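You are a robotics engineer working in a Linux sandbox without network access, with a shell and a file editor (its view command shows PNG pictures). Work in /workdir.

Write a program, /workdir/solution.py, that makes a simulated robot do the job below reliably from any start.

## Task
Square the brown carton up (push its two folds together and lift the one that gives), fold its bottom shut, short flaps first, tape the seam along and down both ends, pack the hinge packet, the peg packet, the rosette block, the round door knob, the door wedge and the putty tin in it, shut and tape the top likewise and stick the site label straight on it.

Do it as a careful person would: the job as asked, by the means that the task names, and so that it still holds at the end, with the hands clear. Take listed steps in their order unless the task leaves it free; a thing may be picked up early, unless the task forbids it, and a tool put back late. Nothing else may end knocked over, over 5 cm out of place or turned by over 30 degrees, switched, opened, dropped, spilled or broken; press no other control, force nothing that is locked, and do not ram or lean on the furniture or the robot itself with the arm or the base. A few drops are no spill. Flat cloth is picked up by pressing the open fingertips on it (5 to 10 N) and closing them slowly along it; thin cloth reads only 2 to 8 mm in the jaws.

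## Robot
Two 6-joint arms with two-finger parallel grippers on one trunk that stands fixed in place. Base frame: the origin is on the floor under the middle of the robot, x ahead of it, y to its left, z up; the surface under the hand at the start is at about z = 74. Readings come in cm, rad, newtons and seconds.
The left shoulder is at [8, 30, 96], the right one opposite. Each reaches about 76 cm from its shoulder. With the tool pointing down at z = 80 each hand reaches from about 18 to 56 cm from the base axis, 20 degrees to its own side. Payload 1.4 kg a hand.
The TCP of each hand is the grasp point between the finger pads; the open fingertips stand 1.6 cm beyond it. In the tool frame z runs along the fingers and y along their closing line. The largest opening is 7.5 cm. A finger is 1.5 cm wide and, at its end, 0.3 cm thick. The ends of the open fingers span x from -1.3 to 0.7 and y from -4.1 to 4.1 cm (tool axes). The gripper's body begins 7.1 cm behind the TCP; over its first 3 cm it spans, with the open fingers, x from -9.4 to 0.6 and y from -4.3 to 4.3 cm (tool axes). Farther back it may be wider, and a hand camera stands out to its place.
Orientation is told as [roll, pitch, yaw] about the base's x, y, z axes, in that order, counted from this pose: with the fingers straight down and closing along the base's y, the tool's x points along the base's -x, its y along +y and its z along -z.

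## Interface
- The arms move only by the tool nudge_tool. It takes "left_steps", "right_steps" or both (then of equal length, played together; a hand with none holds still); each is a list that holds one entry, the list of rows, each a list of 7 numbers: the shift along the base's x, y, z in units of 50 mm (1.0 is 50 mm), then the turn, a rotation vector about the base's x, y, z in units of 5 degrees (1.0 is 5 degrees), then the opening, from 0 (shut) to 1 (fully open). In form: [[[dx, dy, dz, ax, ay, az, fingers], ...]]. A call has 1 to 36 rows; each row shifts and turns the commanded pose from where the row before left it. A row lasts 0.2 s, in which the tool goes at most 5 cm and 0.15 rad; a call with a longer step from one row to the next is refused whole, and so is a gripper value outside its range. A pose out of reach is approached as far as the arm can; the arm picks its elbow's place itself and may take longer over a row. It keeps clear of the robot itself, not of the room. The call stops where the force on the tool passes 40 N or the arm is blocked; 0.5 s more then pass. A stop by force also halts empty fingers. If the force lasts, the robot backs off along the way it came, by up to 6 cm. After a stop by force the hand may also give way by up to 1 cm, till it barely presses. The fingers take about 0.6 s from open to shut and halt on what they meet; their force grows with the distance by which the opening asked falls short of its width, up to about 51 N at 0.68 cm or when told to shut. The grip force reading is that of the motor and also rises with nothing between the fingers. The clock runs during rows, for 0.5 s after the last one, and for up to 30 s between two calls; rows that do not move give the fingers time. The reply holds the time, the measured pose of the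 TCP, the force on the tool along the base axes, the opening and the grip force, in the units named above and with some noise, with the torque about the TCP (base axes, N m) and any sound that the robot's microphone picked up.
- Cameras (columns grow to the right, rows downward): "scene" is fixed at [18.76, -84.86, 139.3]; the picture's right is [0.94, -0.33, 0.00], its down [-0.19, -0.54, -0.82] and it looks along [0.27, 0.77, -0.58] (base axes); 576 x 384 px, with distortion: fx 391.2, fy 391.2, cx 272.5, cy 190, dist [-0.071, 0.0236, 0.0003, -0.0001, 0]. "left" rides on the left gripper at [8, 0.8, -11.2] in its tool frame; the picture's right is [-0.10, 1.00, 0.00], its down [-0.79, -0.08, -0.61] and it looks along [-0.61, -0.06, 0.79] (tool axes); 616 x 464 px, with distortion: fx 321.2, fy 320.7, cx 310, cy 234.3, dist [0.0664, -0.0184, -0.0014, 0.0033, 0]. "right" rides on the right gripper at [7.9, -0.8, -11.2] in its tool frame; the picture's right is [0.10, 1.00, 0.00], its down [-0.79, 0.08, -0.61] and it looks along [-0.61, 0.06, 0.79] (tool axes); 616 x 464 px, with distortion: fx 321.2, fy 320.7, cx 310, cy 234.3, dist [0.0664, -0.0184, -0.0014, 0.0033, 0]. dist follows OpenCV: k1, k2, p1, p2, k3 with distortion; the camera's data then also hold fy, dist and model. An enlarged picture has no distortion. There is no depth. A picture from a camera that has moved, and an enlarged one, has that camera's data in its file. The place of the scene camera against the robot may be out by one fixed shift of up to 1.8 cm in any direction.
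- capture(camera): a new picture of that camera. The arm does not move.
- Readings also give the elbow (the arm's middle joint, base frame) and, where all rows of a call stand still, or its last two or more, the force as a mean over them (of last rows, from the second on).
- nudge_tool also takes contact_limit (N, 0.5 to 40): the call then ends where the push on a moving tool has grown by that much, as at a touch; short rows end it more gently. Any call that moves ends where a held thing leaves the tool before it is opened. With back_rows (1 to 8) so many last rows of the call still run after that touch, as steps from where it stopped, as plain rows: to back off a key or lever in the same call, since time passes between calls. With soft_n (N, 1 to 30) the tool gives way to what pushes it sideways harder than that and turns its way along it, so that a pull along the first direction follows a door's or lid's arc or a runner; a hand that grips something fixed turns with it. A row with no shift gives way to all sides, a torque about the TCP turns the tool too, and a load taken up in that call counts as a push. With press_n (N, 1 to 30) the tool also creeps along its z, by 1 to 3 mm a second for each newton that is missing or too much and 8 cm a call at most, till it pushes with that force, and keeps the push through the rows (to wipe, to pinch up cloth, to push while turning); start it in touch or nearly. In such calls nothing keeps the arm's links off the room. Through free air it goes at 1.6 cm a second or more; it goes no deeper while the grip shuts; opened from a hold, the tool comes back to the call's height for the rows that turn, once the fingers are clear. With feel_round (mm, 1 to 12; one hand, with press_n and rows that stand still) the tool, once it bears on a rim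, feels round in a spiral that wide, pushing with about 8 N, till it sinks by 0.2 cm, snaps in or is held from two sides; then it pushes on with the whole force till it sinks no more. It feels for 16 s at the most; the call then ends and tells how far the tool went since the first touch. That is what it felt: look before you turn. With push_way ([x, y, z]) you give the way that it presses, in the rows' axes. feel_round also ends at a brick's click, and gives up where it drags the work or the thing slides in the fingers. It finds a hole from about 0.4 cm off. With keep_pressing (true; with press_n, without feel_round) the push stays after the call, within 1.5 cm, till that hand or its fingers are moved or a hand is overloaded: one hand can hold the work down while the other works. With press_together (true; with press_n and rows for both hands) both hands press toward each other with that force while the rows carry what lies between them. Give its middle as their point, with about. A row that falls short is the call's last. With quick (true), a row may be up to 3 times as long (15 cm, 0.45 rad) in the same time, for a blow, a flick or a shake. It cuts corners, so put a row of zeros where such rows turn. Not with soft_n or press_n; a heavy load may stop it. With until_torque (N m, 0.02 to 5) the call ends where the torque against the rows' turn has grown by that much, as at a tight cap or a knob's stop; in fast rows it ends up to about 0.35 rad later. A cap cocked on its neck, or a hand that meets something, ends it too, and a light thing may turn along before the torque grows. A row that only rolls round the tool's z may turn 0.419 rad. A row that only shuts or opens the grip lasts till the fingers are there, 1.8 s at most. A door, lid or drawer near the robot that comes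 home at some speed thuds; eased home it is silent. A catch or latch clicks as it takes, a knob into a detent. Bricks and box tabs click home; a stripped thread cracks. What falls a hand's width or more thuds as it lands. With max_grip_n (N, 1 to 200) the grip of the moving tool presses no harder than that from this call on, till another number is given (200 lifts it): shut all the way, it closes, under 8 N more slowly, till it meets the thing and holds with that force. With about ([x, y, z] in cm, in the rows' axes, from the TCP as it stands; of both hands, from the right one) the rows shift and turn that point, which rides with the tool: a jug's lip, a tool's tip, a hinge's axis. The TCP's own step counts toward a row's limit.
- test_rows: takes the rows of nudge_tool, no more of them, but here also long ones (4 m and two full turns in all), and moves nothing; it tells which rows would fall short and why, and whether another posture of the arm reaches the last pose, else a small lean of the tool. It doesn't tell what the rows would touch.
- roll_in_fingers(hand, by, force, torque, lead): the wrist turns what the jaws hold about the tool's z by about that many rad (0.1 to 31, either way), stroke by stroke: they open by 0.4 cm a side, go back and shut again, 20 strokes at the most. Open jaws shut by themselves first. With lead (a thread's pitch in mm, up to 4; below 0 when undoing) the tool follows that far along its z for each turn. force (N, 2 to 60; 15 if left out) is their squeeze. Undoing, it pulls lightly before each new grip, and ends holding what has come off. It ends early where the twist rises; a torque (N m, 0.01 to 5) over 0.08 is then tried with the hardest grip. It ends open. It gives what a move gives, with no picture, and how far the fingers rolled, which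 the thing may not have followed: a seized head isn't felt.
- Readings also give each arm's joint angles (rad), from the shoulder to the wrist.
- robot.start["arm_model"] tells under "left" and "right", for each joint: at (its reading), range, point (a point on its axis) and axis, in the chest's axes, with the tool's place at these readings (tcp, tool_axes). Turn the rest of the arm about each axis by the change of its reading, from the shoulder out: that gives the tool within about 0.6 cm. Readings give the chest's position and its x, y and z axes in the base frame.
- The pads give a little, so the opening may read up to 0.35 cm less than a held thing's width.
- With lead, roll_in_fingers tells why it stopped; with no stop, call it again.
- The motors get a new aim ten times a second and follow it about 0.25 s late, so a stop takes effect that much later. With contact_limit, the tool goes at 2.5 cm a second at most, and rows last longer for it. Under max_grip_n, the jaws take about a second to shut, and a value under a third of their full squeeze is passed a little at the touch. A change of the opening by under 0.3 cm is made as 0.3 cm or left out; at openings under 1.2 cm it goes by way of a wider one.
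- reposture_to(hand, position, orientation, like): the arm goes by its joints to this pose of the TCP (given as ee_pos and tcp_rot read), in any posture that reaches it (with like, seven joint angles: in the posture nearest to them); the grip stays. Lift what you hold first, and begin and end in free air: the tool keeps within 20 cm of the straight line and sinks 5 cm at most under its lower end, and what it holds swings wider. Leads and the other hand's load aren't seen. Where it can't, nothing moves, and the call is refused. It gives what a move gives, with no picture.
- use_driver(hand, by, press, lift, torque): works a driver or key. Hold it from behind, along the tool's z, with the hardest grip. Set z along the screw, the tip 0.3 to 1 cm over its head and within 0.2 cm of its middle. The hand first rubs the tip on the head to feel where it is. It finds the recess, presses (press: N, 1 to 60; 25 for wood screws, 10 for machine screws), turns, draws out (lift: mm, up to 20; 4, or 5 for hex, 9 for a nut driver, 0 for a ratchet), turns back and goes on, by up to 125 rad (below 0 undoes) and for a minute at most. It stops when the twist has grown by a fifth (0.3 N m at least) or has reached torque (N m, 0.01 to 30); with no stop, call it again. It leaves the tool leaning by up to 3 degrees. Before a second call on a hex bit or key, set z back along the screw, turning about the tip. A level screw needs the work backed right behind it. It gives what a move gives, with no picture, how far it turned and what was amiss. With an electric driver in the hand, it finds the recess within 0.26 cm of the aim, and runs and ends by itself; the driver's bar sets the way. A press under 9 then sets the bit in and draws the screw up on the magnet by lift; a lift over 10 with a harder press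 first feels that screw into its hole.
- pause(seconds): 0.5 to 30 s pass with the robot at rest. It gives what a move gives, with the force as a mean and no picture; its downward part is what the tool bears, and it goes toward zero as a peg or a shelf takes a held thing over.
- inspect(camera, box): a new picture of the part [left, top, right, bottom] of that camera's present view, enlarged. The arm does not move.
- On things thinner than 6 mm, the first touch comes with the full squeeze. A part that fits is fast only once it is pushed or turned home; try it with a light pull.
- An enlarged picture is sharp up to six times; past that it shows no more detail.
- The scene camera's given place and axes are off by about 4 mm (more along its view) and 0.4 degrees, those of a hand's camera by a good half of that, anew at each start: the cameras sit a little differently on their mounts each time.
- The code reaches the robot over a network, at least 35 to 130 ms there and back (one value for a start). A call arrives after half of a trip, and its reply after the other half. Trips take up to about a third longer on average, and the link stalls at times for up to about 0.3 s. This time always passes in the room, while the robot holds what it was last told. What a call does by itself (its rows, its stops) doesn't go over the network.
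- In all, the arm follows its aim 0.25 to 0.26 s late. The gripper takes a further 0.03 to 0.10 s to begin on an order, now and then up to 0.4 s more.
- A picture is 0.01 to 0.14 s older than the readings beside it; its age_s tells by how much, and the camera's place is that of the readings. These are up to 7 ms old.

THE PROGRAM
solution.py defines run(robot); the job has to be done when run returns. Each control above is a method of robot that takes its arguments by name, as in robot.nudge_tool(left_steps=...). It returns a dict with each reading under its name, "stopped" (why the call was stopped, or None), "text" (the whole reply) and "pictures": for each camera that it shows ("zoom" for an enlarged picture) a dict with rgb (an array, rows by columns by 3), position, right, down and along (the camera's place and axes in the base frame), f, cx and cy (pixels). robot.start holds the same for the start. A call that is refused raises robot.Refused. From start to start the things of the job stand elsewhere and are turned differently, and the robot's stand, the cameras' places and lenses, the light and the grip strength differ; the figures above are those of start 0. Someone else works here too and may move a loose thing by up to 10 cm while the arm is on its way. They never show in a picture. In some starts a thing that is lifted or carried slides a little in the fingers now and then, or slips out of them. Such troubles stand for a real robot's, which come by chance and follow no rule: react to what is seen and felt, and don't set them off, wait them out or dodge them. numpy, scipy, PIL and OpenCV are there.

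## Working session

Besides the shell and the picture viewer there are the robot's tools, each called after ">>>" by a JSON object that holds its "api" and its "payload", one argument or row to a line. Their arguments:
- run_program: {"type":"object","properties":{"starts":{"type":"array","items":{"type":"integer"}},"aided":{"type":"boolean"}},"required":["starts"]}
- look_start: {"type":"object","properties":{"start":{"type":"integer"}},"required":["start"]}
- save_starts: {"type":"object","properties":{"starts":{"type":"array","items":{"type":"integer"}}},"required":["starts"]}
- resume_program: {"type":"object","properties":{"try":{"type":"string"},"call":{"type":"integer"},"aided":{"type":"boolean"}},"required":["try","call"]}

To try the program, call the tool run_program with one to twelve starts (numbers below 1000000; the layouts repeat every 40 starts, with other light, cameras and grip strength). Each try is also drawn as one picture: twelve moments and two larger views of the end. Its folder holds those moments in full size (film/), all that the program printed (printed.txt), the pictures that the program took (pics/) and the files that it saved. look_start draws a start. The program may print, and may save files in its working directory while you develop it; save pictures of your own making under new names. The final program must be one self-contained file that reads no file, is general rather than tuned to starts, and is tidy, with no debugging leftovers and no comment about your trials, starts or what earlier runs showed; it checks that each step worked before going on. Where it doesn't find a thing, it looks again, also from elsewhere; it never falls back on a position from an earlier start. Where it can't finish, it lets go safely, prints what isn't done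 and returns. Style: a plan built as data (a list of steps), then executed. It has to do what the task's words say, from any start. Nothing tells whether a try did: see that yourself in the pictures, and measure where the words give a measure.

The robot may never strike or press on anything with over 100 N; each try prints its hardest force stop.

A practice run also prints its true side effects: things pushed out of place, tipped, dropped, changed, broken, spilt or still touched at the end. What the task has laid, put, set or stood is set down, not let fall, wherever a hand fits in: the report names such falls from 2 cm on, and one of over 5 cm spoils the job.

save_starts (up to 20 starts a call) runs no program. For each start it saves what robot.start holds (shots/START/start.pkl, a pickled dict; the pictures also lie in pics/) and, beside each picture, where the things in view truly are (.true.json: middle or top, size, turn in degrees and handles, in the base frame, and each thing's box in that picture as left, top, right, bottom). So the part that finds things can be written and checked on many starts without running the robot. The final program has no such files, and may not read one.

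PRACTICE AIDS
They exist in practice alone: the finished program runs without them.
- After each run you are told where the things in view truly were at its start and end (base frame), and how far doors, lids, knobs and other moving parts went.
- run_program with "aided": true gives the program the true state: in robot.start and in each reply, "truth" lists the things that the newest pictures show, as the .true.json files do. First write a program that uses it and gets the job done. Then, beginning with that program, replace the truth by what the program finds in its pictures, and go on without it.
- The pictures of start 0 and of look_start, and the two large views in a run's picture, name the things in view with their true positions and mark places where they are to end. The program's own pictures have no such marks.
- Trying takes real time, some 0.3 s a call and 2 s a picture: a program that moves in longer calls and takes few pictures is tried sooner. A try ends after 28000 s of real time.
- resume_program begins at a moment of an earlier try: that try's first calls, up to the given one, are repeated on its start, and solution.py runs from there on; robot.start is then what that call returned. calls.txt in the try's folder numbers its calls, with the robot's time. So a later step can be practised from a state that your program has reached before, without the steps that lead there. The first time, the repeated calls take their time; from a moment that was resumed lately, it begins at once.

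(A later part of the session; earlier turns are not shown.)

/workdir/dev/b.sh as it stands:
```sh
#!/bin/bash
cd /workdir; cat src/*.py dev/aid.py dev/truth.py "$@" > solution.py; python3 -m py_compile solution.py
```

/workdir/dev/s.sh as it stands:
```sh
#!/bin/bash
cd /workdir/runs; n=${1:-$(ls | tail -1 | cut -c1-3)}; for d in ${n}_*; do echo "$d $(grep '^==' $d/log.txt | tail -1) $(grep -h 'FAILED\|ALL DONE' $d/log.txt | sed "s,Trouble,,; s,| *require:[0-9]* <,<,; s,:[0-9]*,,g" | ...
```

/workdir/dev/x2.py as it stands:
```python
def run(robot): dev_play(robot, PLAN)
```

```bash
cd /workdir; grep  "seen\|FAILED\|<4\|<pinch\|<over\|==\|<strad" runs/106_start14/log.txt | cut -c1-200 | head -50
```

```text
   <pinch> t=855 xy=[40.1 -1. ] yaw=-2 skew=2 up=[80 86 -1  1] lo=[90 90 90 90] op 0.27 0.27
   <48> t=858 xy=[42.4 -5.8] yaw=-16 skew=0 up=[81 86 18 16] lo=[90 90 90 90] op 0.92 1.37
FAILED in 35 fold_long_flaps t=858 call=397 Trouble('a short flap stands in the way of the long ones')  | fold_long_flaps:1507
   seen xy=[41.3 -6.5] yaw=-12 skew=0 up=[82 82 20  5] m=0.34[  0.54   0.89 211.37] | err [0.2 0.1] 0 sk -1 fl [ 2 -4  2  1] lo [90 90 90 90]
== -1 recover t=877.4 call=406 cpu=1 mb=194
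   <over> t=917 xy=[41.1 -6.6] yaw=-12 skew=1 up=[132 141  13   4] lo=[90 90 90 90] op 7.5 7.48
   seen xy=[41.3 -6.2] yaw=-12 skew=0 up=[85 92 16  3] m=0.18[  0.38   0.88 205.11] | err [0.2 0.3] 0 sk -1 fl [5 6 2 0] lo [90 90 90 90]
== 34 fold_short_flaps t=922.5 call=413 cpu=2 mb=218
   <pinch> t=931 xy=[40.8 -6.6] yaw=-12 skew=1 up=[80 86 18  6] lo=[90 90 90 90] op 0.43 0.27
   <48> t=933 xy=[41.1 -6.7] yaw=-13 skew=1 up=[81 86 20 14] lo=[90 90 90 90] op 0.91 1.51
FAILED in 35 fold_long_flaps t=933 call=420 Trouble('a short flap stands in the way of the long ones')  | fold_long_flaps:1507
   seen xy=[40.8 -6.6] yaw=-13 skew=0 up=[82 82 22  6] m=0.33[  0.55   0.88 218.56] | err [ 0.1 -0. ] 0 sk -1 fl [ 2 -4  2  2] lo [90 90 90 90]
== -1 recover t=953.9 call=429 cpu=2 mb=218
   <over> t=994 xy=[40.6 -6.6] yaw=-13 skew=1 up=[132 141  15   4] lo=[90 90 90 90] op 7.48 7.5
   seen xy=[40.7 -6.2] yaw=-13 skew=0 up=[85 91 17  6] m=0.19[  0.38   0.87 211.34] | err [0.2 0.3] 0 sk -1 fl [5 5 3 2] lo [90 90 90 90]
== 34 fold_short_flaps t=999.1 call=436 cpu=2 mb=241
   <pinch> t=1008 xy=[40.4 -6.6] yaw=-12 skew=1 up=[80 86 20  7] lo=[90 90 90 90] op 0.42 0.27
   <48> t=1010 xy=[41.8 -6.4] yaw=-16 skew=1 up=[81 86 20 13] lo=[90 90 90 90] op 0.84 1.48
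FAILED in 35 fold_long_flaps t=1010 call=443 Trouble('a short flap stands in the way of the long ones')  | fold_long_flaps:1507
   seen xy=[40.6 -6.8] yaw=-14 skew=0 up=[82 82 21  7] m=0.33[  0.51   0.88 209.35] | err [ 0.1 -0.2] 0 sk -1 fl [ 2 -4  1  3] lo [90 90 90 90]
== -1 recover t=1030.3 call=452 cpu=2 mb=242
   <over> t=1070 xy=[40.4 -6.6] yaw=-14 skew=1 up=[132 141  15   4] lo=[90 90 90 90] op 7.45 7.5
   seen xy=[40.7 -6.3] yaw=-14 skew=0 up=[85 91 18  5] m=0.19[  0.38   0.87 215.82] | err [0.2 0.3] 0 sk -1 fl [5 5 3 1] lo [90 90 90 90]
== 34 fold_short_flaps t=1075.5 call=459 cpu=2 mb=258
   <pinch> t=1084 xy=[40.4 -6.6] yaw=-11 skew=1 up=[80 86 19  8] lo=[90 90 90 90] op 0.39 0.34
   <48> t=1087 xy=[41.9 -6.3] yaw=-15 skew=0 up=[81 86 20 14] lo=[90 90 90 90] op 0.88 1.48
FAILED in 35 fold_long_flaps t=1087 call=466 Trouble('a short flap stands in the way of the long ones')  | fold_long_flaps:1507
```

```bash
cd /workdir; dev/b.sh dev/x2.py
```

```text
(no output)
```

>>> {"api": "run_program", "payload": {
  "starts": [42,43,47,48,49,51,52,53],
  "aided": true
}}

```text
start 42: the program ran to its end; ended at 1677 s after 871 calls; force stops 3, the hardest at 40 N; side effects: none; picture: runs/107_start42/film.png
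truly, at the start (base frame, cm): hinge packet middle [52.1, 36.5, 75.4], turned 106.0 degrees; brown carton inside top [49.0, 19.0, 82.8], turned -90.0 degrees; peg packet middle [42.1, 55.2, 75.7], turned -74.0 degrees; rosette block middle [42.2, 45.8, 75.2], turned -142.0 degrees; round door knob middle [61.7, 38.0, 75.9], turned 159.0 degrees; door wedge middle [55.3, 54.9, 75.5], turned -142.0 degrees; putty tin middle [71.7, 48.9, 75.7], turned 26.0 degrees; site label middle [52.0, -35.0, 81.5], turned -90.0 degrees; brown carton back bottom flap middle [44.1, 2.0, 75.2], turned to 0.0 degrees (shut 90.0, open 0.0); brown carton right bottom flap middle [44.5, -1.5, 74.5], turned to -0.0 degrees (shut 90.0, open 0.0); brown carton left bottom flap middle [44.5, 22.5, 74.9], turned to 0.0 degrees (shut 90.0, open 0.0); brown carton front bottom flap middle [44.1, 19.0, 74.2], turned to 0.0 degrees (shut 90.0, open 0.0); brown carton back wall middle [53.5, 2.0, 75.2], turned to 178.0 degrees (shut 90.0, open 0.0); brown carton left wall middle [53.5, 22.5, 74.9], turned to 2.0 degrees (shut 90.0, open 0.0); brown carton back top flap middle [62.9, 2.0, 75.2], turned to 0.0 degrees (shut 90.0, open 0.0); blue tape gun middle [55.9, -20.3, 76.9], turned 5.0 degrees
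truly, at the end (base frame, cm): brown carton middle [55.5, 2.8, 79.2], turned -88.0 degrees; site label middle [42.7, 2.4, 84.5], turned 0.0 degrees; label feeder middle [54.6, -35.0, 77.7], turned -90.0 degrees; brown carton right wall middle [47.2, -9.8, 79.2], turned to 88.6 degrees (shut 90.0, open 0.0); brown carton back top flap middle [42.5, 2.0, 84.3], turned to 90.3 degrees (shut 90.0, open 0.0); brown carton right top flap middle [47.0, -5.5, 83.8], turned to 91.9 degrees (shut 90.0, open 0.0); brown carton back wall middle [38.1, 1.9, 79.2], turned to 91.4 degrees (shut 90.0, open 0.0)
truly, parts that move: brown carton back bottom flap turns from 90 (shut) to 0 (open) degrees: 0 at the start, -6.1 to 90.4 on the way, 90 at the end; brown carton right bottom flap turns from 90 (shut) to 0 (open) degrees: -0 at the start, -1.5 to 165.2 on the way, 89.7 at the end; brown carton left bottom flap turns from 90 (shut) to 0 (open) degrees: 0 at the start, -1.1 to 162 on the way, 89.7 at the end; brown carton front bottom flap turns from 90 (shut) to 0 (open) degrees: 0 at the start, -1.4 to 90.4 on the way, 90 at the end; brown carton back wall turns from 90 (shut) to 0 (open) degrees: 178 at the start, 45 to 178 on the way, 91.4 at the end; brown carton left wall turns from 90 (shut) to 0 (open) degrees: 2 at the start, 2 to 130.5 on the way, 88.6 at the end; brown carton back top flap turns from 90 (shut) to 0 (open) degrees: 0 at the start, -1.3 to 90.3 on the way, 90.3 at the end; brown carton front top flap turns from 90 (shut) to 0 (open) degrees: 0 at the start, -2.2 to 90.3 on the way, 90.1 at the end
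Trying again to fold the bottom shut and tape its seam: the tape does not stick.
Trying again to fold the bottom shut and tape its seam: the tape does not stick.
Trying again to pack thing 6 of 6: a move was stopped.
Trying again to pack thing 6 of 6: the putty tin does not stay in one place.
Trying again to tape the top down its other end: a move was stopped.

start 43: the program ran to its end; ended at 1217 s after 613 calls; force stops 0; side effects: none; picture: runs/107_start43/film.png
truly, at the start (base frame, cm): brown carton middle [43.7, 10.9, 74.2], turned -99.0 degrees; hinge packet middle [35.0, 32.9, 75.4], turned -49.0 degrees; brown carton inside top [39.3, 11.5, 82.8], turned -99.0 degrees; peg packet middle [36.1, 46.1, 75.7], turned -89.0 degrees; rosette block middle [62.4, 5.4, 75.2], turned 104.0 degrees; round door knob middle [47.7, 39.6, 75.9], turned -5.0 degrees; door wedge middle [51.0, 47.3, 75.5], turned -172.0 degrees; putty tin middle [62.9, 42.1, 75.7], turned -56.0 degrees; site label middle [32.2, -43.7, 81.5], turned -105.0 degrees; label feeder middle [34.7, -44.4, 77.7], turned -105.0 degrees; brown carton right bottom flap middle [31.7, -8.0, 74.5], turned to -0.0 degrees (shut 90.0, open 0.0); brown carton right wall middle [40.6, -9.4, 74.5], turned to 2.0 degrees (shut 90.0, open 0.0); blue tape gun middle [58.0, -25.0, 76.9], turned 2.0 degrees; brown carton back bottom flap middle [31.9, -4.5, 75.2], turned to 0.0 degrees (shut 90.0, open 0.0); brown carton right top flap middle [49.5, -10.8, 74.5], turned to -0.0 degrees (shut 90.0, open 0.0); brown carton back wall middle [41.2, -5.9, 75.2], turned to 178.0 degrees (shut 90.0, open 0.0)
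truly, at the end (base frame, cm): brown carton middle [48.8, -6.1, 79.2], turned -95.0 degrees; site label middle [36.0, -4.7, 84.5], turned -3.0 degrees; label feeder middle [34.7, -44.4, 77.7], turned -105.0 degrees; brown carton right wall middle [39.1, -17.7, 79.2], turned to 88.7 degrees (shut 90.0, open 0.0); brown carton right top flap middle [39.4, -13.4, 83.7], turned to 93.3 degrees (shut 90.0, open 0.0); brown carton back top flap middle [35.8, -5.4, 84.3], turned to 90.2 degrees (shut 90.0, open 0.0); brown carton back wall middle [31.4, -5.1, 79.2], turned to 91.3 degrees (shut 90.0, open 0.0); brown carton left wall middle [41.1, 6.5, 79.2], turned to 88.7 degrees (shut 90.0, open 0.0); brown carton front top flap middle [44.5, -5.8, 84.3], turned to 90.1 degrees (shut 90.0, open 0.0); brown carton left top flap middle [40.9, 2.2, 83.9], turned to 89.9 degrees (shut 90.0, open 0.0)
truly, parts that move: brown carton right bottom flap turns from 90 (shut) to 0 (open) degrees: -0 at the start, -0.4 to 164.7 on the way, 89.7 at the end; brown carton right wall turns from 90 (shut) to 0 (open) degrees: 2 at the start, 2 to 135 on the way, 88.7 at the end; brown carton back bottom flap turns from 90 (shut) to 0 (open) degrees: 0 at the start, -1.1 to 90.4 on the way, 90 at the end; brown carton right top flap turns from 90 (shut) to 0 (open) degrees: -0 at the start, -1.5 to 153.3 on the way, 93.3 at the end; brown carton back wall turns from 90 (shut) to 0 (open) degrees: 178 at the start, 45 to 178 on the way, 91.3 at the end; brown carton left bottom flap turns from 90 (shut) to 0 (open) degrees: 0 at the start, 0 to 162.9 on the way, 89.7 at the end; brown carton front bottom flap turns from 90 (shut) to 0 (open) degrees: 0 at the start, -0.1 to 90.4 on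 the way, 90 at the end; brown carton left wall turns from 90 (shut) to 0 (open) degrees: 2 at the start, 2 to 132.5 on the way, 88.7 at the end

start 47: the program ran to its end; ended at 1240 s after 619 calls; force stops 0; side effects: none; picture: runs/107_start47/film.png
truly, at the start (base frame, cm): brown carton middle [38.5, 24.0, 74.2], turned -90.0 degrees; hinge packet middle [50.3, 41.2, 75.4], turned 5.0 degrees; brown carton inside top [34.0, 24.0, 82.8], turned -90.0 degrees; peg packet middle [27.4, 49.8, 75.7], turned -84.0 degrees; rosette block middle [57.2, 30.5, 75.2], turned 14.0 degrees; round door knob middle [58.5, 55.0, 75.9], turned -109.0 degrees; door wedge middle [28.2, 61.7, 75.5], turned 146.0 degrees; putty tin middle [37.0, 43.8, 75.7], turned 153.0 degrees; site label middle [37.0, -30.0, 81.5], turned -90.0 degrees; brown carton back bottom flap middle [29.1, 7.0, 75.2], turned to 0.0 degrees (shut 90.0, open 0.0); brown carton left bottom flap middle [29.5, 27.5, 74.9], turned to 0.0 degrees (shut 90.0, open 0.0); brown carton front bottom flap middle [29.1, 24.0, 74.2], turned to 0.0 degrees (shut 90.0, open 0.0); brown carton left wall middle [38.5, 27.5, 74.9], turned to 2.0 degrees (shut 90.0, open 0.0); brown carton back wall middle [38.5, 7.0, 75.2], turned to 178.0 degrees (shut 90.0, open 0.0); blue tape gun middle [40.9, -15.3, 76.9], turned 5.0 degrees; brown carton left top flap middle [47.5, 27.5, 74.9], turned to 0.0 degrees (shut 90.0, open 0.0)
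truly, at the end (base frame, cm): brown carton middle [48.9, 7.8, 79.2], turned -95.0 degrees; site label middle [35.7, 8.5, 84.5], turned -2.0 degrees; label feeder middle [39.6, -30.0, 77.7], turned -90.0 degrees; brown carton left wall middle [41.4, 20.5, 79.2], turned to 88.7 degrees (shut 90.0, open 0.0); brown carton back top flap middle [35.9, 8.6, 84.3], turned to 90.3 degrees (shut 90.0, open 0.0); blue tape gun middle [41.5, -14.8, 76.9], turned 7.0 degrees; brown carton back wall middle [31.6, 9.1, 79.2], turned to 91.3 degrees (shut 90.0, open 0.0); brown carton front top flap middle [44.6, 8.2, 84.3], turned to 90.1 degrees (shut 90.0, open 0.0); brown carton right wall middle [39.1, -3.7, 79.2], turned to 88.7 degrees (shut 90.0, open 0.0)
truly, parts that move: brown carton back bottom flap turns from 90 (shut) to 0 (open) degrees: 0 at the start, -1.5 to 90.5 on the way, 90 at the end; brown carton left bottom flap turns from 90 (shut) to 0 (open) degrees: 0 at the start, -0.4 to 163 on the way, 89.7 at the end; brown carton front bottom flap turns from 90 (shut) to 0 (open) degrees: 0 at the start, -0.1 to 90.4 on the way, 90 at the end; brown carton left wall turns from 90 (shut) to 0 (open) degrees: 2 at the start, 2 to 131.4 on the way, 88.7 at the end; brown carton back wall turns from 90 (shut) to 0 (open) degrees: 178 at the start, 45 to 178 on the way, 91.3 at the end; brown carton left top flap turns from 90 (shut) to 0 (open) degrees: 0 at the start, 0 to 140.7 on the way, 90 at the end; brown carton front top flap turns from 90 (shut) to 0 (open) degrees: 0 at the start, -0.2 to 90.4 on the way, 90.1 at the end; brown carton back top flap turns from 90 (shut) to 0 (open) degrees: 0 at the start, -1 to 90.4 on the way, 90.3 at the end
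Trying again to pack thing 1 of 6: the door wedge is not in the fingers.

start 48: the program ran to its end; ended at 1160 s after 589 calls; force stops 0; side effects: none; picture: runs/107_start48/film.png
truly, at the start (base frame, cm): brown carton middle [41.5, 6.5, 74.2], turned -67.0 degrees; hinge packet middle [42.3, 50.1, 75.4], turned 174.0 degrees; brown carton inside top [37.3, 4.8, 82.8], turned -67.0 degrees; peg packet middle [66.0, 43.5, 75.7], turned 177.0 degrees; rosette block middle [69.8, 20.3, 75.2], turned -83.0 degrees; round door knob middle [39.8, 28.2, 75.9], turned -7.0 degrees; door wedge middle [56.5, 23.7, 75.5], turned 175.0 degrees; putty tin middle [52.8, 35.5, 75.7], turned 32.0 degrees; site label middle [47.9, -48.7, 81.5], turned -82.0 degrees; brown carton front bottom flap middle [32.8, 2.9, 74.2], turned to 0.0 degrees (shut 90.0, open 0.0); brown carton left bottom flap middle [31.8, 6.3, 74.9], turned to 0.0 degrees (shut 90.0, open 0.0); brown carton back bottom flap middle [39.4, -12.8, 75.2], turned to 0.0 degrees (shut 90.0, open 0.0); brown carton left wall middle [40.1, 9.8, 74.9], turned to 2.0 degrees (shut 90.0, open 0.0); brown carton right bottom flap middle [41.1, -15.8, 74.5], turned to -0.0 degrees (shut 90.0, open 0.0); brown carton back wall middle [48.0, -9.1, 75.2], turned to 178.0 degrees (shut 90.0, open 0.0); brown carton left top flap middle [48.4, 13.2, 74.9], turned to 0.0 degrees (shut 90.0, open 0.0)
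truly, at the end (base frame, cm): brown carton middle [50.8, -4.5, 79.2], turned -91.0 degrees; site label middle [37.6, -4.9, 84.5], turned 1.0 degrees; label feeder middle [50.4, -48.3, 77.7], turned -82.0 degrees; brown carton right wall middle [41.9, -16.7, 79.2], turned to 88.9 degrees (shut 90.0, open 0.0); brown carton right top flap middle [41.9, -12.4, 83.8], turned to 92.2 degrees (shut 90.0, open 0.0); brown carton back top flap middle [37.7, -4.7, 84.3], turned to 90.2 degrees (shut 90.0, open 0.0); brown carton right bottom flap middle [41.9, -12.4, 74.5], turned to 89.7 degrees (shut 90.0, open 0.0); brown carton back wall middle [33.4, -4.6, 79.2], turned to 91.1 degrees (shut 90.0, open 0.0); blue tape gun middle [57.0, -27.8, 76.9], turned 13.0 degrees; brown carton left wall middle [42.2, 7.6, 79.2], turned to 88.9 degrees (shut 90.0, open 0.0); brown carton front top flap middle [46.4, -4.5, 84.3], turned to 90.1 degrees (shut 90.0, open 0.0)
truly, parts that move: brown carton front bottom flap turns from 90 (shut) to 0 (open) degrees: 0 at the start, -0.1 to 90.5 on the way, 90 at the end; brown carton left bottom flap turns from 90 (shut) to 0 (open) degrees: 0 at the start, 0 to 163.6 on the way, 89.7 at the end; brown carton back bottom flap turns from 90 (shut) to 0 (open) degrees: 0 at the start, -2.4 to 90.5 on the way, 90 at the end; brown carton left wall turns from 90 (shut) to 0 (open) degrees: 2 at the start, 2 to 132.9 on the way, 88.9 at the end; brown carton right bottom flap turns from 90 (shut) to 0 (open) degrees: -0 at the start, -1.1 to 164.2 on the way, 89.7 at the end; brown carton back wall turns from 90 (shut) to 0 (open) degrees: 178 at the start, 45 to 178 on the way, 91.1 at the end; brown carton left top flap turns from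 90 (shut) to 0 (open) degrees: 0 at the start, 0 to 140.7 on the way, 89.9 at the end; brown carton right wall turns from 90 (shut) to 0 (open) degrees: 2 at the start, 2 to 135 on the way, 88.9 at the end

start 49: the program ran to its end; ended at 754 s after 389 calls; force stops 3, the hardest at 40 N; side effects: none; picture: runs/107_start49/film.png
truly, at the start (base frame, cm): brown carton middle [49.5, 22.0, 74.2], turned -88.0 degrees; hinge packet middle [40.8, 40.5, 75.4], turned -28.0 degrees; brown carton inside top [45.1, 21.8, 82.8], turned -88.0 degrees; peg packet middle [73.4, 47.2, 75.7], turned -77.0 degrees; rosette block middle [53.8, 51.0, 75.2], turned -68.0 degrees; round door knob middle [45.4, 58.0, 75.9], turned 170.0 degrees; door wedge middle [65.3, 38.6, 75.5], turned -10.0 degrees; putty tin middle [64.9, 55.9, 75.7], turned -59.0 degrees; site label middle [63.0, -31.9, 81.5], turned -97.0 degrees; brown carton back bottom flap middle [40.8, 4.7, 75.2], turned to 0.0 degrees (shut 90.0, open 0.0); brown carton right bottom flap middle [41.3, 1.2, 74.5], turned to -0.0 degrees (shut 90.0, open 0.0); brown carton left bottom flap middle [40.4, 25.2, 74.9], turned to 0.0 degrees (shut 90.0, open 0.0); brown carton front bottom flap middle [40.2, 21.6, 74.2], turned to 0.0 degrees (shut 90.0, open 0.0); brown carton back wall middle [50.2, 5.0, 75.2], turned to 178.0 degrees (shut 90.0, open 0.0); brown carton left wall middle [49.4, 25.5, 74.9], turned to 2.0 degrees (shut 90.0, open 0.0); brown carton back top flap middle [59.6, 5.4, 75.2], turned to 0.0 degrees (shut 90.0, open 0.0)
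truly, at the end (base frame, cm): brown carton middle [35.5, 1.7, 79.2], turned 94.0 degrees; hinge packet middle [41.3, 3.0, 76.0], turned -85.0 degrees; peg packet middle [73.4, 47.2, 75.7], turned -76.0 degrees; rosette block middle [41.7, -4.8, 76.0], turned -175.0 degrees; round door knob middle [45.4, 58.0, 75.9], turned 170.0 degrees; door wedge middle [48.3, -4.7, 76.2], turned -83.0 degrees; putty tin middle [64.9, 55.9, 75.7], turned -59.0 degrees; site label middle [63.0, -31.9, 81.5], turned -97.0 degrees; brown carton left top flap middle [45.0, -9.5, 88.2], turned to 0.0 degrees (shut 90.0, open 0.0); brown carton front top flap middle [35.6, 1.7, 88.6], turned to 1.2 degrees (shut 90.0, open 0.0); brown carton left wall middle [45.0, -9.5, 79.2], turned to 88.0 degrees (shut 90.0, open 0.0); brown carton back top flap middle [52.7, 3.5, 88.6], turned to 1.5 degrees (shut 90.0, open 0.0); brown carton left bottom flap middle [44.6, -5.2, 74.6], turned to 90.0 degrees (shut 90.0, open 0.0); brown carton front bottom flap middle [39.8, 2.0, 74.2], turned to 90.3 degrees (shut 90.0, open 0.0); brown carton right top flap middle [43.2, 14.9, 88.2], turned to -1.5 degrees (shut 90.0, open 0.0); carton leaflet middle [91.7, 15.3, 87.3], turned -86.0 degrees
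truly, parts that move: brown carton back bottom flap turns from 90 (shut) to 0 (open) degrees: 0 at the start, -2.4 to 90.5 on the way, 90.3 at the end; brown carton right bottom flap turns from 90 (shut) to 0 (open) degrees: -0 at the start, -1.4 to 165.6 on the way, 90 at the end; brown carton left bottom flap turns from 90 (shut) to 0 (open) degrees: 0 at the start, 0 to 162.9 on the way, 90 at the end; brown carton front bottom flap turns from 90 (shut) to 0 (open) degrees: 0 at the start, -0.1 to 90.5 on the way, 90.3 at the end; brown carton back wall turns from 90 (shut) to 0 (open) degrees: 178 at the start, 45 to 178 on the way, 92 at the end; brown carton left wall turns from 90 (shut) to 0 (open) degrees: 2 at the start, 2 to 131.8 on the way, 88 at the end; brown carton back top flap turns from 90 (shut) to 0 (open) degrees: 0 at the start, -1.1 to 2.4 on the way, 1.5 at the end; brown carton left top flap turns from 90 (shut) to 0 (open) degrees: 0 at the start, 0 to 0 on the way, 0 at the end
Trying again to pack thing 4 of 6: a move was stopped.
Trying again to pack thing 4 of 6: a move was stopped.

start 51: the program ran to its end; ended at 963 s after 440 calls; force stops 0; side effects: site carton back top is still touched; site carton front top is still touched; picture: runs/107_start51/film.png
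truly, at the start (base frame, cm): hinge packet middle [40.1, 39.3, 75.4], turned 23.0 degrees; brown carton inside top [46.8, 21.3, 82.8], turned -100.0 degrees; peg packet middle [43.7, 54.0, 75.7], turned 103.0 degrees; rosette block middle [52.8, 38.5, 75.2], turned 99.0 degrees; round door knob middle [51.9, 47.8, 75.9], turned 76.0 degrees; door wedge middle [66.9, 41.5, 75.5], turned 0.0 degrees; putty tin middle [67.4, 51.9, 75.7], turned 117.0 degrees; site label middle [36.6, -39.1, 81.5], turned -82.0 degrees; brown carton back bottom flap middle [39.0, 5.4, 75.2], turned to 0.0 degrees (shut 90.0, open 0.0); brown carton right bottom flap middle [38.8, 1.8, 74.5], turned to -0.0 degrees (shut 90.0, open 0.0); brown carton back wall middle [48.3, 3.8, 75.2], turned to 178.0 degrees (shut 90.0, open 0.0); brown carton front bottom flap middle [41.9, 22.1, 74.2], turned to 0.0 degrees (shut 90.0, open 0.0); brown carton left bottom flap middle [42.9, 25.5, 74.9], turned to 0.0 degrees (shut 90.0, open 0.0); brown carton back top flap middle [57.5, 2.2, 75.2], turned to 0.0 degrees (shut 90.0, open 0.0); brown carton left wall middle [51.7, 24.0, 74.9], turned to 2.0 degrees (shut 90.0, open 0.0); blue tape gun middle [51.8, -18.9, 76.9], turned -7.0 degrees
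truly, at the end (base frame, cm): brown carton middle [34.3, -4.2, 79.2], turned 72.0 degrees; hinge packet middle [39.8, -4.3, 76.0], turned -106.0 degrees; peg packet middle [46.7, -5.8, 76.3], turned -108.0 degrees; round door knob middle [46.3, -7.7, 79.8], turned -32.0 degrees; putty tin middle [39.7, -6.3, 79.0], turned 13.0 degrees; site label middle [36.6, -39.1, 81.5], turned -82.0 degrees; brown carton right top flap middle [45.0, 0.8, 84.6], turned to 80.8 degrees (shut 90.0, open 0.0); brown carton left top flap middle [40.2, -14.3, 84.2], turned to 85.6 degrees (shut 90.0, open 0.0); brown carton back top flap middle [49.8, -9.0, 88.5], turned to 14.9 degrees (shut 90.0, open 0.0); brown carton front top flap middle [35.6, -4.6, 88.4], turned to 18.9 degrees (shut 90.0, open 0.0); brown carton right wall middle [46.3, 4.9, 79.2], turned to 89.6 degrees (shut 90.0, open 0.0); brown carton left wall middle [38.9, -18.4, 79.2], turned to 89.6 degrees (shut 90.0, open 0.0); brown carton back wall middle [50.9, -9.3, 79.2], turned to 90.4 degrees (shut 90.0, open 0.0); brown carton right bottom flap middle [45.0, 0.7, 74.5], turned to 89.7 degrees (shut 90.0, open 0.0); label feeder middle [39.2, -38.7, 77.7], turned -82.0 degrees; blue tape gun middle [54.8, -43.2, 76.9], turned 46.0 degrees
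truly, parts that move: brown carton back bottom flap turns from 90 (shut) to 0 (open) degrees: 0 at the start, -1.3 to 90.5 on the way, 90 at the end; brown carton right bottom flap turns from 90 (shut) to 0 (open) degrees: -0 at the start, -0.7 to 164.9 on the way, 89.7 at the end; brown carton back wall turns from 90 (shut) to 0 (open) degrees: 178 at the start, 45 to 178 on the way, 90.4 at the end; brown carton front bottom flap turns from 90 (shut) to 0 (open) degrees: 0 at the start, -0.6 to 90.6 on the way, 90 at the end; brown carton left bottom flap turns from 90 (shut) to 0 (open) degrees: 0 at the start, -0.7 to 162.2 on the way, 89.7 at the end; brown carton back top flap turns from 90 (shut) to 0 (open) degrees: 0 at the start, -0.9 to 19.5 on the way, 14.9 at the end; brown carton left wall turns from 90 (shut) to 0 (open) degrees: 2 at the start, 2 to 135 on the way, 89.6 at the end; brown carton front top flap turns from 90 (shut) to 0 (open) degrees: 0 at the start, -0.9 to 39.5 on the way, 18.9 at the end
Trying again to fold the top shut and tape its seam: a short flap stands in the way of the long ones.
Trying again to fold the top shut and tape its seam: a short flap stands in the way of the long ones.

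start 52: the program ran to its end; ended at 1215 s after 597 calls; force stops 0; side effects: none; picture: runs/107_start52/film.png
truly, at the start (base frame, cm): brown carton middle [38.2, 7.2, 74.2], turned -72.0 degrees; hinge packet middle [27.2, 28.0, 75.4], turned 22.0 degrees; brown carton inside top [33.9, 5.8, 82.8], turned -72.0 degrees; peg packet middle [39.1, 39.3, 75.7], turned 46.0 degrees; rosette block middle [37.9, 25.7, 75.2], turned -8.0 degrees; round door knob middle [55.3, 43.6, 75.9], turned 51.0 degrees; door wedge middle [54.2, 22.4, 75.5], turned -88.0 degrees; putty tin middle [49.0, 33.6, 75.7], turned -90.0 degrees; site label middle [48.4, -47.3, 81.5], turned -94.0 degrees; brown carton front bottom flap middle [29.2, 4.3, 74.2], turned to 0.0 degrees (shut 90.0, open 0.0); brown carton back bottom flap middle [34.5, -11.8, 75.2], turned to 0.0 degrees (shut 90.0, open 0.0); brown carton left bottom flap middle [28.5, 7.8, 74.9], turned to 0.0 degrees (shut 90.0, open 0.0); brown carton left wall middle [37.1, 10.6, 74.9], turned to 2.0 degrees (shut 90.0, open 0.0); brown carton back wall middle [43.4, -8.9, 75.2], turned to 178.0 degrees (shut 90.0, open 0.0); brown carton left top flap middle [45.6, 13.3, 74.9], turned to 0.0 degrees (shut 90.0, open 0.0); brown carton front top flap middle [47.1, 10.1, 74.2], turned to 0.0 degrees (shut 90.0, open 0.0)
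truly, at the end (base frame, cm): brown carton middle [51.2, -2.9, 79.2], turned -87.0 degrees; site label middle [38.3, -3.1, 84.5], turned 4.0 degrees; label feeder middle [51.0, -47.5, 77.7], turned -94.0 degrees; brown carton right wall middle [43.1, -15.6, 79.2], turned to 88.7 degrees (shut 90.0, open 0.0); blue tape gun middle [50.4, -29.7, 76.9], turned 4.0 degrees; brown carton right top flap middle [42.9, -11.3, 83.7], turned to 93.2 degrees (shut 90.0, open 0.0); brown carton back top flap middle [38.2, -3.9, 84.3], turned to 90.2 degrees (shut 90.0, open 0.0); brown carton back wall middle [33.9, -4.1, 79.2], turned to 91.3 degrees (shut 90.0, open 0.0); brown carton left wall middle [42.0, 8.7, 79.2], turned to 88.7 degrees (shut 90.0, open 0.0); brown carton front top flap middle [46.9, -3.1, 84.3], turned to 90.0 degrees (shut 90.0, open 0.0)
truly, parts that move: brown carton front bottom flap turns from 90 (shut) to 0 (open) degrees: 0 at the start, -0.7 to 90.5 on the way, 90 at the end; brown carton back bottom flap turns from 90 (shut) to 0 (open) degrees: 0 at the start, -2.2 to 90.4 on the way, 90.2 at the end; brown carton left bottom flap turns from 90 (shut) to 0 (open) degrees: 0 at the start, 0 to 164.2 on the way, 89.7 at the end; brown carton left wall turns from 90 (shut) to 0 (open) degrees: 2 at the start, 2 to 129.6 on the way, 88.7 at the end; brown carton back wall turns from 90 (shut) to 0 (open) degrees: 178 at the start, 45 to 178 on the way, 91.3 at the end; brown carton left top flap turns from 90 (shut) to 0 (open) degrees: 0 at the start, -1.1 to 140.8 on the way, 89.9 at the end; brown carton front top flap turns from 90 (shut) to 0 (open) degrees: 0 at the start, -1.1 to 90.3 on the way, 90 at the end; brown carton back top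 flap turns from 90 (shut) to 0 (open) degrees: 0 at the start, -1.2 to 90.4 on the way, 90.2 at the end
Trying again to pack thing 2 of 6: the rosette block is not in the fingers.

start 53: the program ran to its end; ended at 1185 s after 595 calls; force stops 0; side effects: none; picture: runs/107_start53/film.png
truly, at the start (base frame, cm): brown carton middle [44.3, 0.5, 74.2], turned -94.0 degrees; hinge packet middle [38.2, 23.7, 75.4], turned 88.0 degrees; brown carton inside top [39.9, 0.8, 82.8], turned -94.0 degrees; peg packet middle [32.0, 35.9, 75.7], turned -117.0 degrees; rosette block middle [61.7, 35.1, 75.2], turned -103.0 degrees; round door knob middle [48.3, 24.1, 75.9], turned 92.0 degrees; door wedge middle [44.4, 33.5, 75.5], turned -152.0 degrees; putty tin middle [59.0, 22.7, 75.7], turned -179.0 degrees; site label middle [44.7, -53.1, 81.5], turned -111.0 degrees; brown carton back bottom flap middle [33.9, -15.9, 75.2], turned to 0.0 degrees (shut 90.0, open 0.0); brown carton right bottom flap middle [34.1, -19.4, 74.5], turned to -0.0 degrees (shut 90.0, open 0.0); brown carton front bottom flap middle [35.0, 1.1, 74.2], turned to 0.0 degrees (shut 90.0, open 0.0); brown carton back wall middle [43.3, -16.5, 75.2], turned to 178.0 degrees (shut 90.0, open 0.0); brown carton left bottom flap middle [35.6, 4.6, 74.9], turned to 0.0 degrees (shut 90.0, open 0.0); brown carton right wall middle [43.0, -20.0, 74.5], turned to 2.0 degrees (shut 90.0, open 0.0); brown carton left wall middle [44.6, 4.0, 74.9], turned to 2.0 degrees (shut 90.0, open 0.0)
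truly, at the end (base frame, cm): brown carton middle [50.4, -5.7, 79.2], turned -91.0 degrees; site label middle [37.6, -5.1, 84.5], turned 0.0 degrees; label feeder middle [47.2, -54.0, 77.7], turned -111.0 degrees; brown carton right wall middle [41.5, -17.9, 79.2], turned to 88.8 degrees (shut 90.0, open 0.0); brown carton right top flap middle [41.5, -13.6, 83.7], turned to 93.0 degrees (shut 90.0, open 0.0); blue tape gun middle [53.2, -37.7, 76.9], turned 13.0 degrees; brown carton back top flap middle [37.4, -5.8, 84.3], turned to 90.2 degrees (shut 90.0, open 0.0); brown carton right bottom flap middle [41.5, -13.6, 74.5], turned to 89.7 degrees (shut 90.0, open 0.0); brown carton back wall middle [33.1, -5.7, 79.2], turned to 91.2 degrees (shut 90.0, open 0.0); brown carton left wall middle [42.0, 6.5, 79.2], turned to 88.8 degrees (shut 90.0, open 0.0); brown carton front top flap middle [46.1, -5.6, 84.3], turned to 90.1 degrees (shut 90.0, open 0.0); brown carton back bottom flap middle [37.4, -5.8, 74.2], turned to 90.0 degrees (shut 90.0, open 0.0)
truly, parts that move: brown carton back bottom flap turns from 90 (shut) to 0 (open) degrees: 0 at the start, -2.2 to 90.4 on the way, 90 at the end; brown carton right bottom flap turns from 90 (shut) to 0 (open) degrees: -0 at the start, -0.4 to 163.4 on the way, 89.7 at the end; brown carton front bottom flap turns from 90 (shut) to 0 (open) degrees: 0 at the start, -0.1 to 90.5 on the way, 90 at the end; brown carton back wall turns from 90 (shut) to 0 (open) degrees: 178 at the start, 45 to 178 on the way, 91.2 at the end; brown carton left bottom flap turns from 90 (shut) to 0 (open) degrees: 0 at the start, -1.6 to 163.6 on the way, 89.7 at the end; brown carton right wall turns from 90 (shut) to 0 (open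) degrees: 2 at the start, 2 to 135 on the way, 88.8 at the end; brown carton left wall turns from 90 (shut) to 0 (open) degrees: 2 at the start, 2 to 129.7 on the way, 88.8 at the end; brown carton right top flap turns from 90 (shut) to 0 (open) degrees: -0 at the start, -1.5 to 153.2 on the way, 93 at the end
```

```bash
cd /workdir; dev/s.sh
```

```text
107_start42 == 57 let_go t=1676.7 call=871 cpu=0 mb=425 FAILED in 13 lay_tape t=340 call=189 ('the tape does not stick')  | lay_tape
FAILED in 13 lay_tape t=518 call=275 ('the tape does not stick')  | lay_tape
FAILED in 33 pack_one t=1036 call=536 ('a move was stopped')  | send < send < settle < move < go < take < set_by < bring_nearer < pack_one
FAILED in 33 pack_one t=1092 call=573 ('the putty tin does not stay in one place')  | approach < drag < bring_nearer < pack_one
FAILED in 47 fetch_gun t=1405 call=721 ('a move was stopped')  | send < send < move < go < take_gun < fetch_gun
ALL DONE
107_start43 == 57 let_go t=1216.7 call=613 cpu=0 mb=439 ALL DONE
107_start47 == 57 let_go t=1240.3 call=619 cpu=0 mb=432 FAILED in 28 pack_one t=546 call=269 ('the door wedge is not in the fingers')  < require_hold < take < put_in < pack_one
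ALL DONE
107_start48 == 57 let_go t=1159.7 call=589 cpu=0 mb=456 ALL DONE
107_start49 == -1 recover t=666.5 call=337 cpu=2 mb=426 FAILED in 31 pack_one t=626 call=312 ('a move was stopped')  | send < send < move < go < drag < bring_nearer < pack_one
FAILED in 31 pack_one t=654 call=330 ('a move was stopped')  | send < send < move < go < drag < bring_nearer < pack_one
FAILED in 31 pack_one t=754 call=388 ('a move was stopped')  | send < send < move < go < drag < bring_nearer < pack_one
107_start51 == 34 fold_short_flaps t=951.7 call=432 cpu=2 mb=435 FAILED in 35 fold_long_flaps t=812 call=393 ('a short flap stands in the way of the long ones')  | fold_long_flaps
FAILED in 35 fold_long_flaps t=886 call=416 ('a short flap stands in the way of the long ones')  | fold_long_flaps
FAILED in 35 fold_long_flaps t=962 call=439 ('a short flap stands in the way of the long ones')  | fold_long_flaps
107_start52 == 57 let_go t=1214.8 call=597 cpu=0 mb=457 FAILED in 29 pack_one t=587 call=288 ('the rosette block is not in the fingers')  < require_hold < take < put_in < pack_one
ALL DONE
107_start53 == 57 let_go t=1185.2 call=595 cpu=0 mb=514 ALL DONE
```

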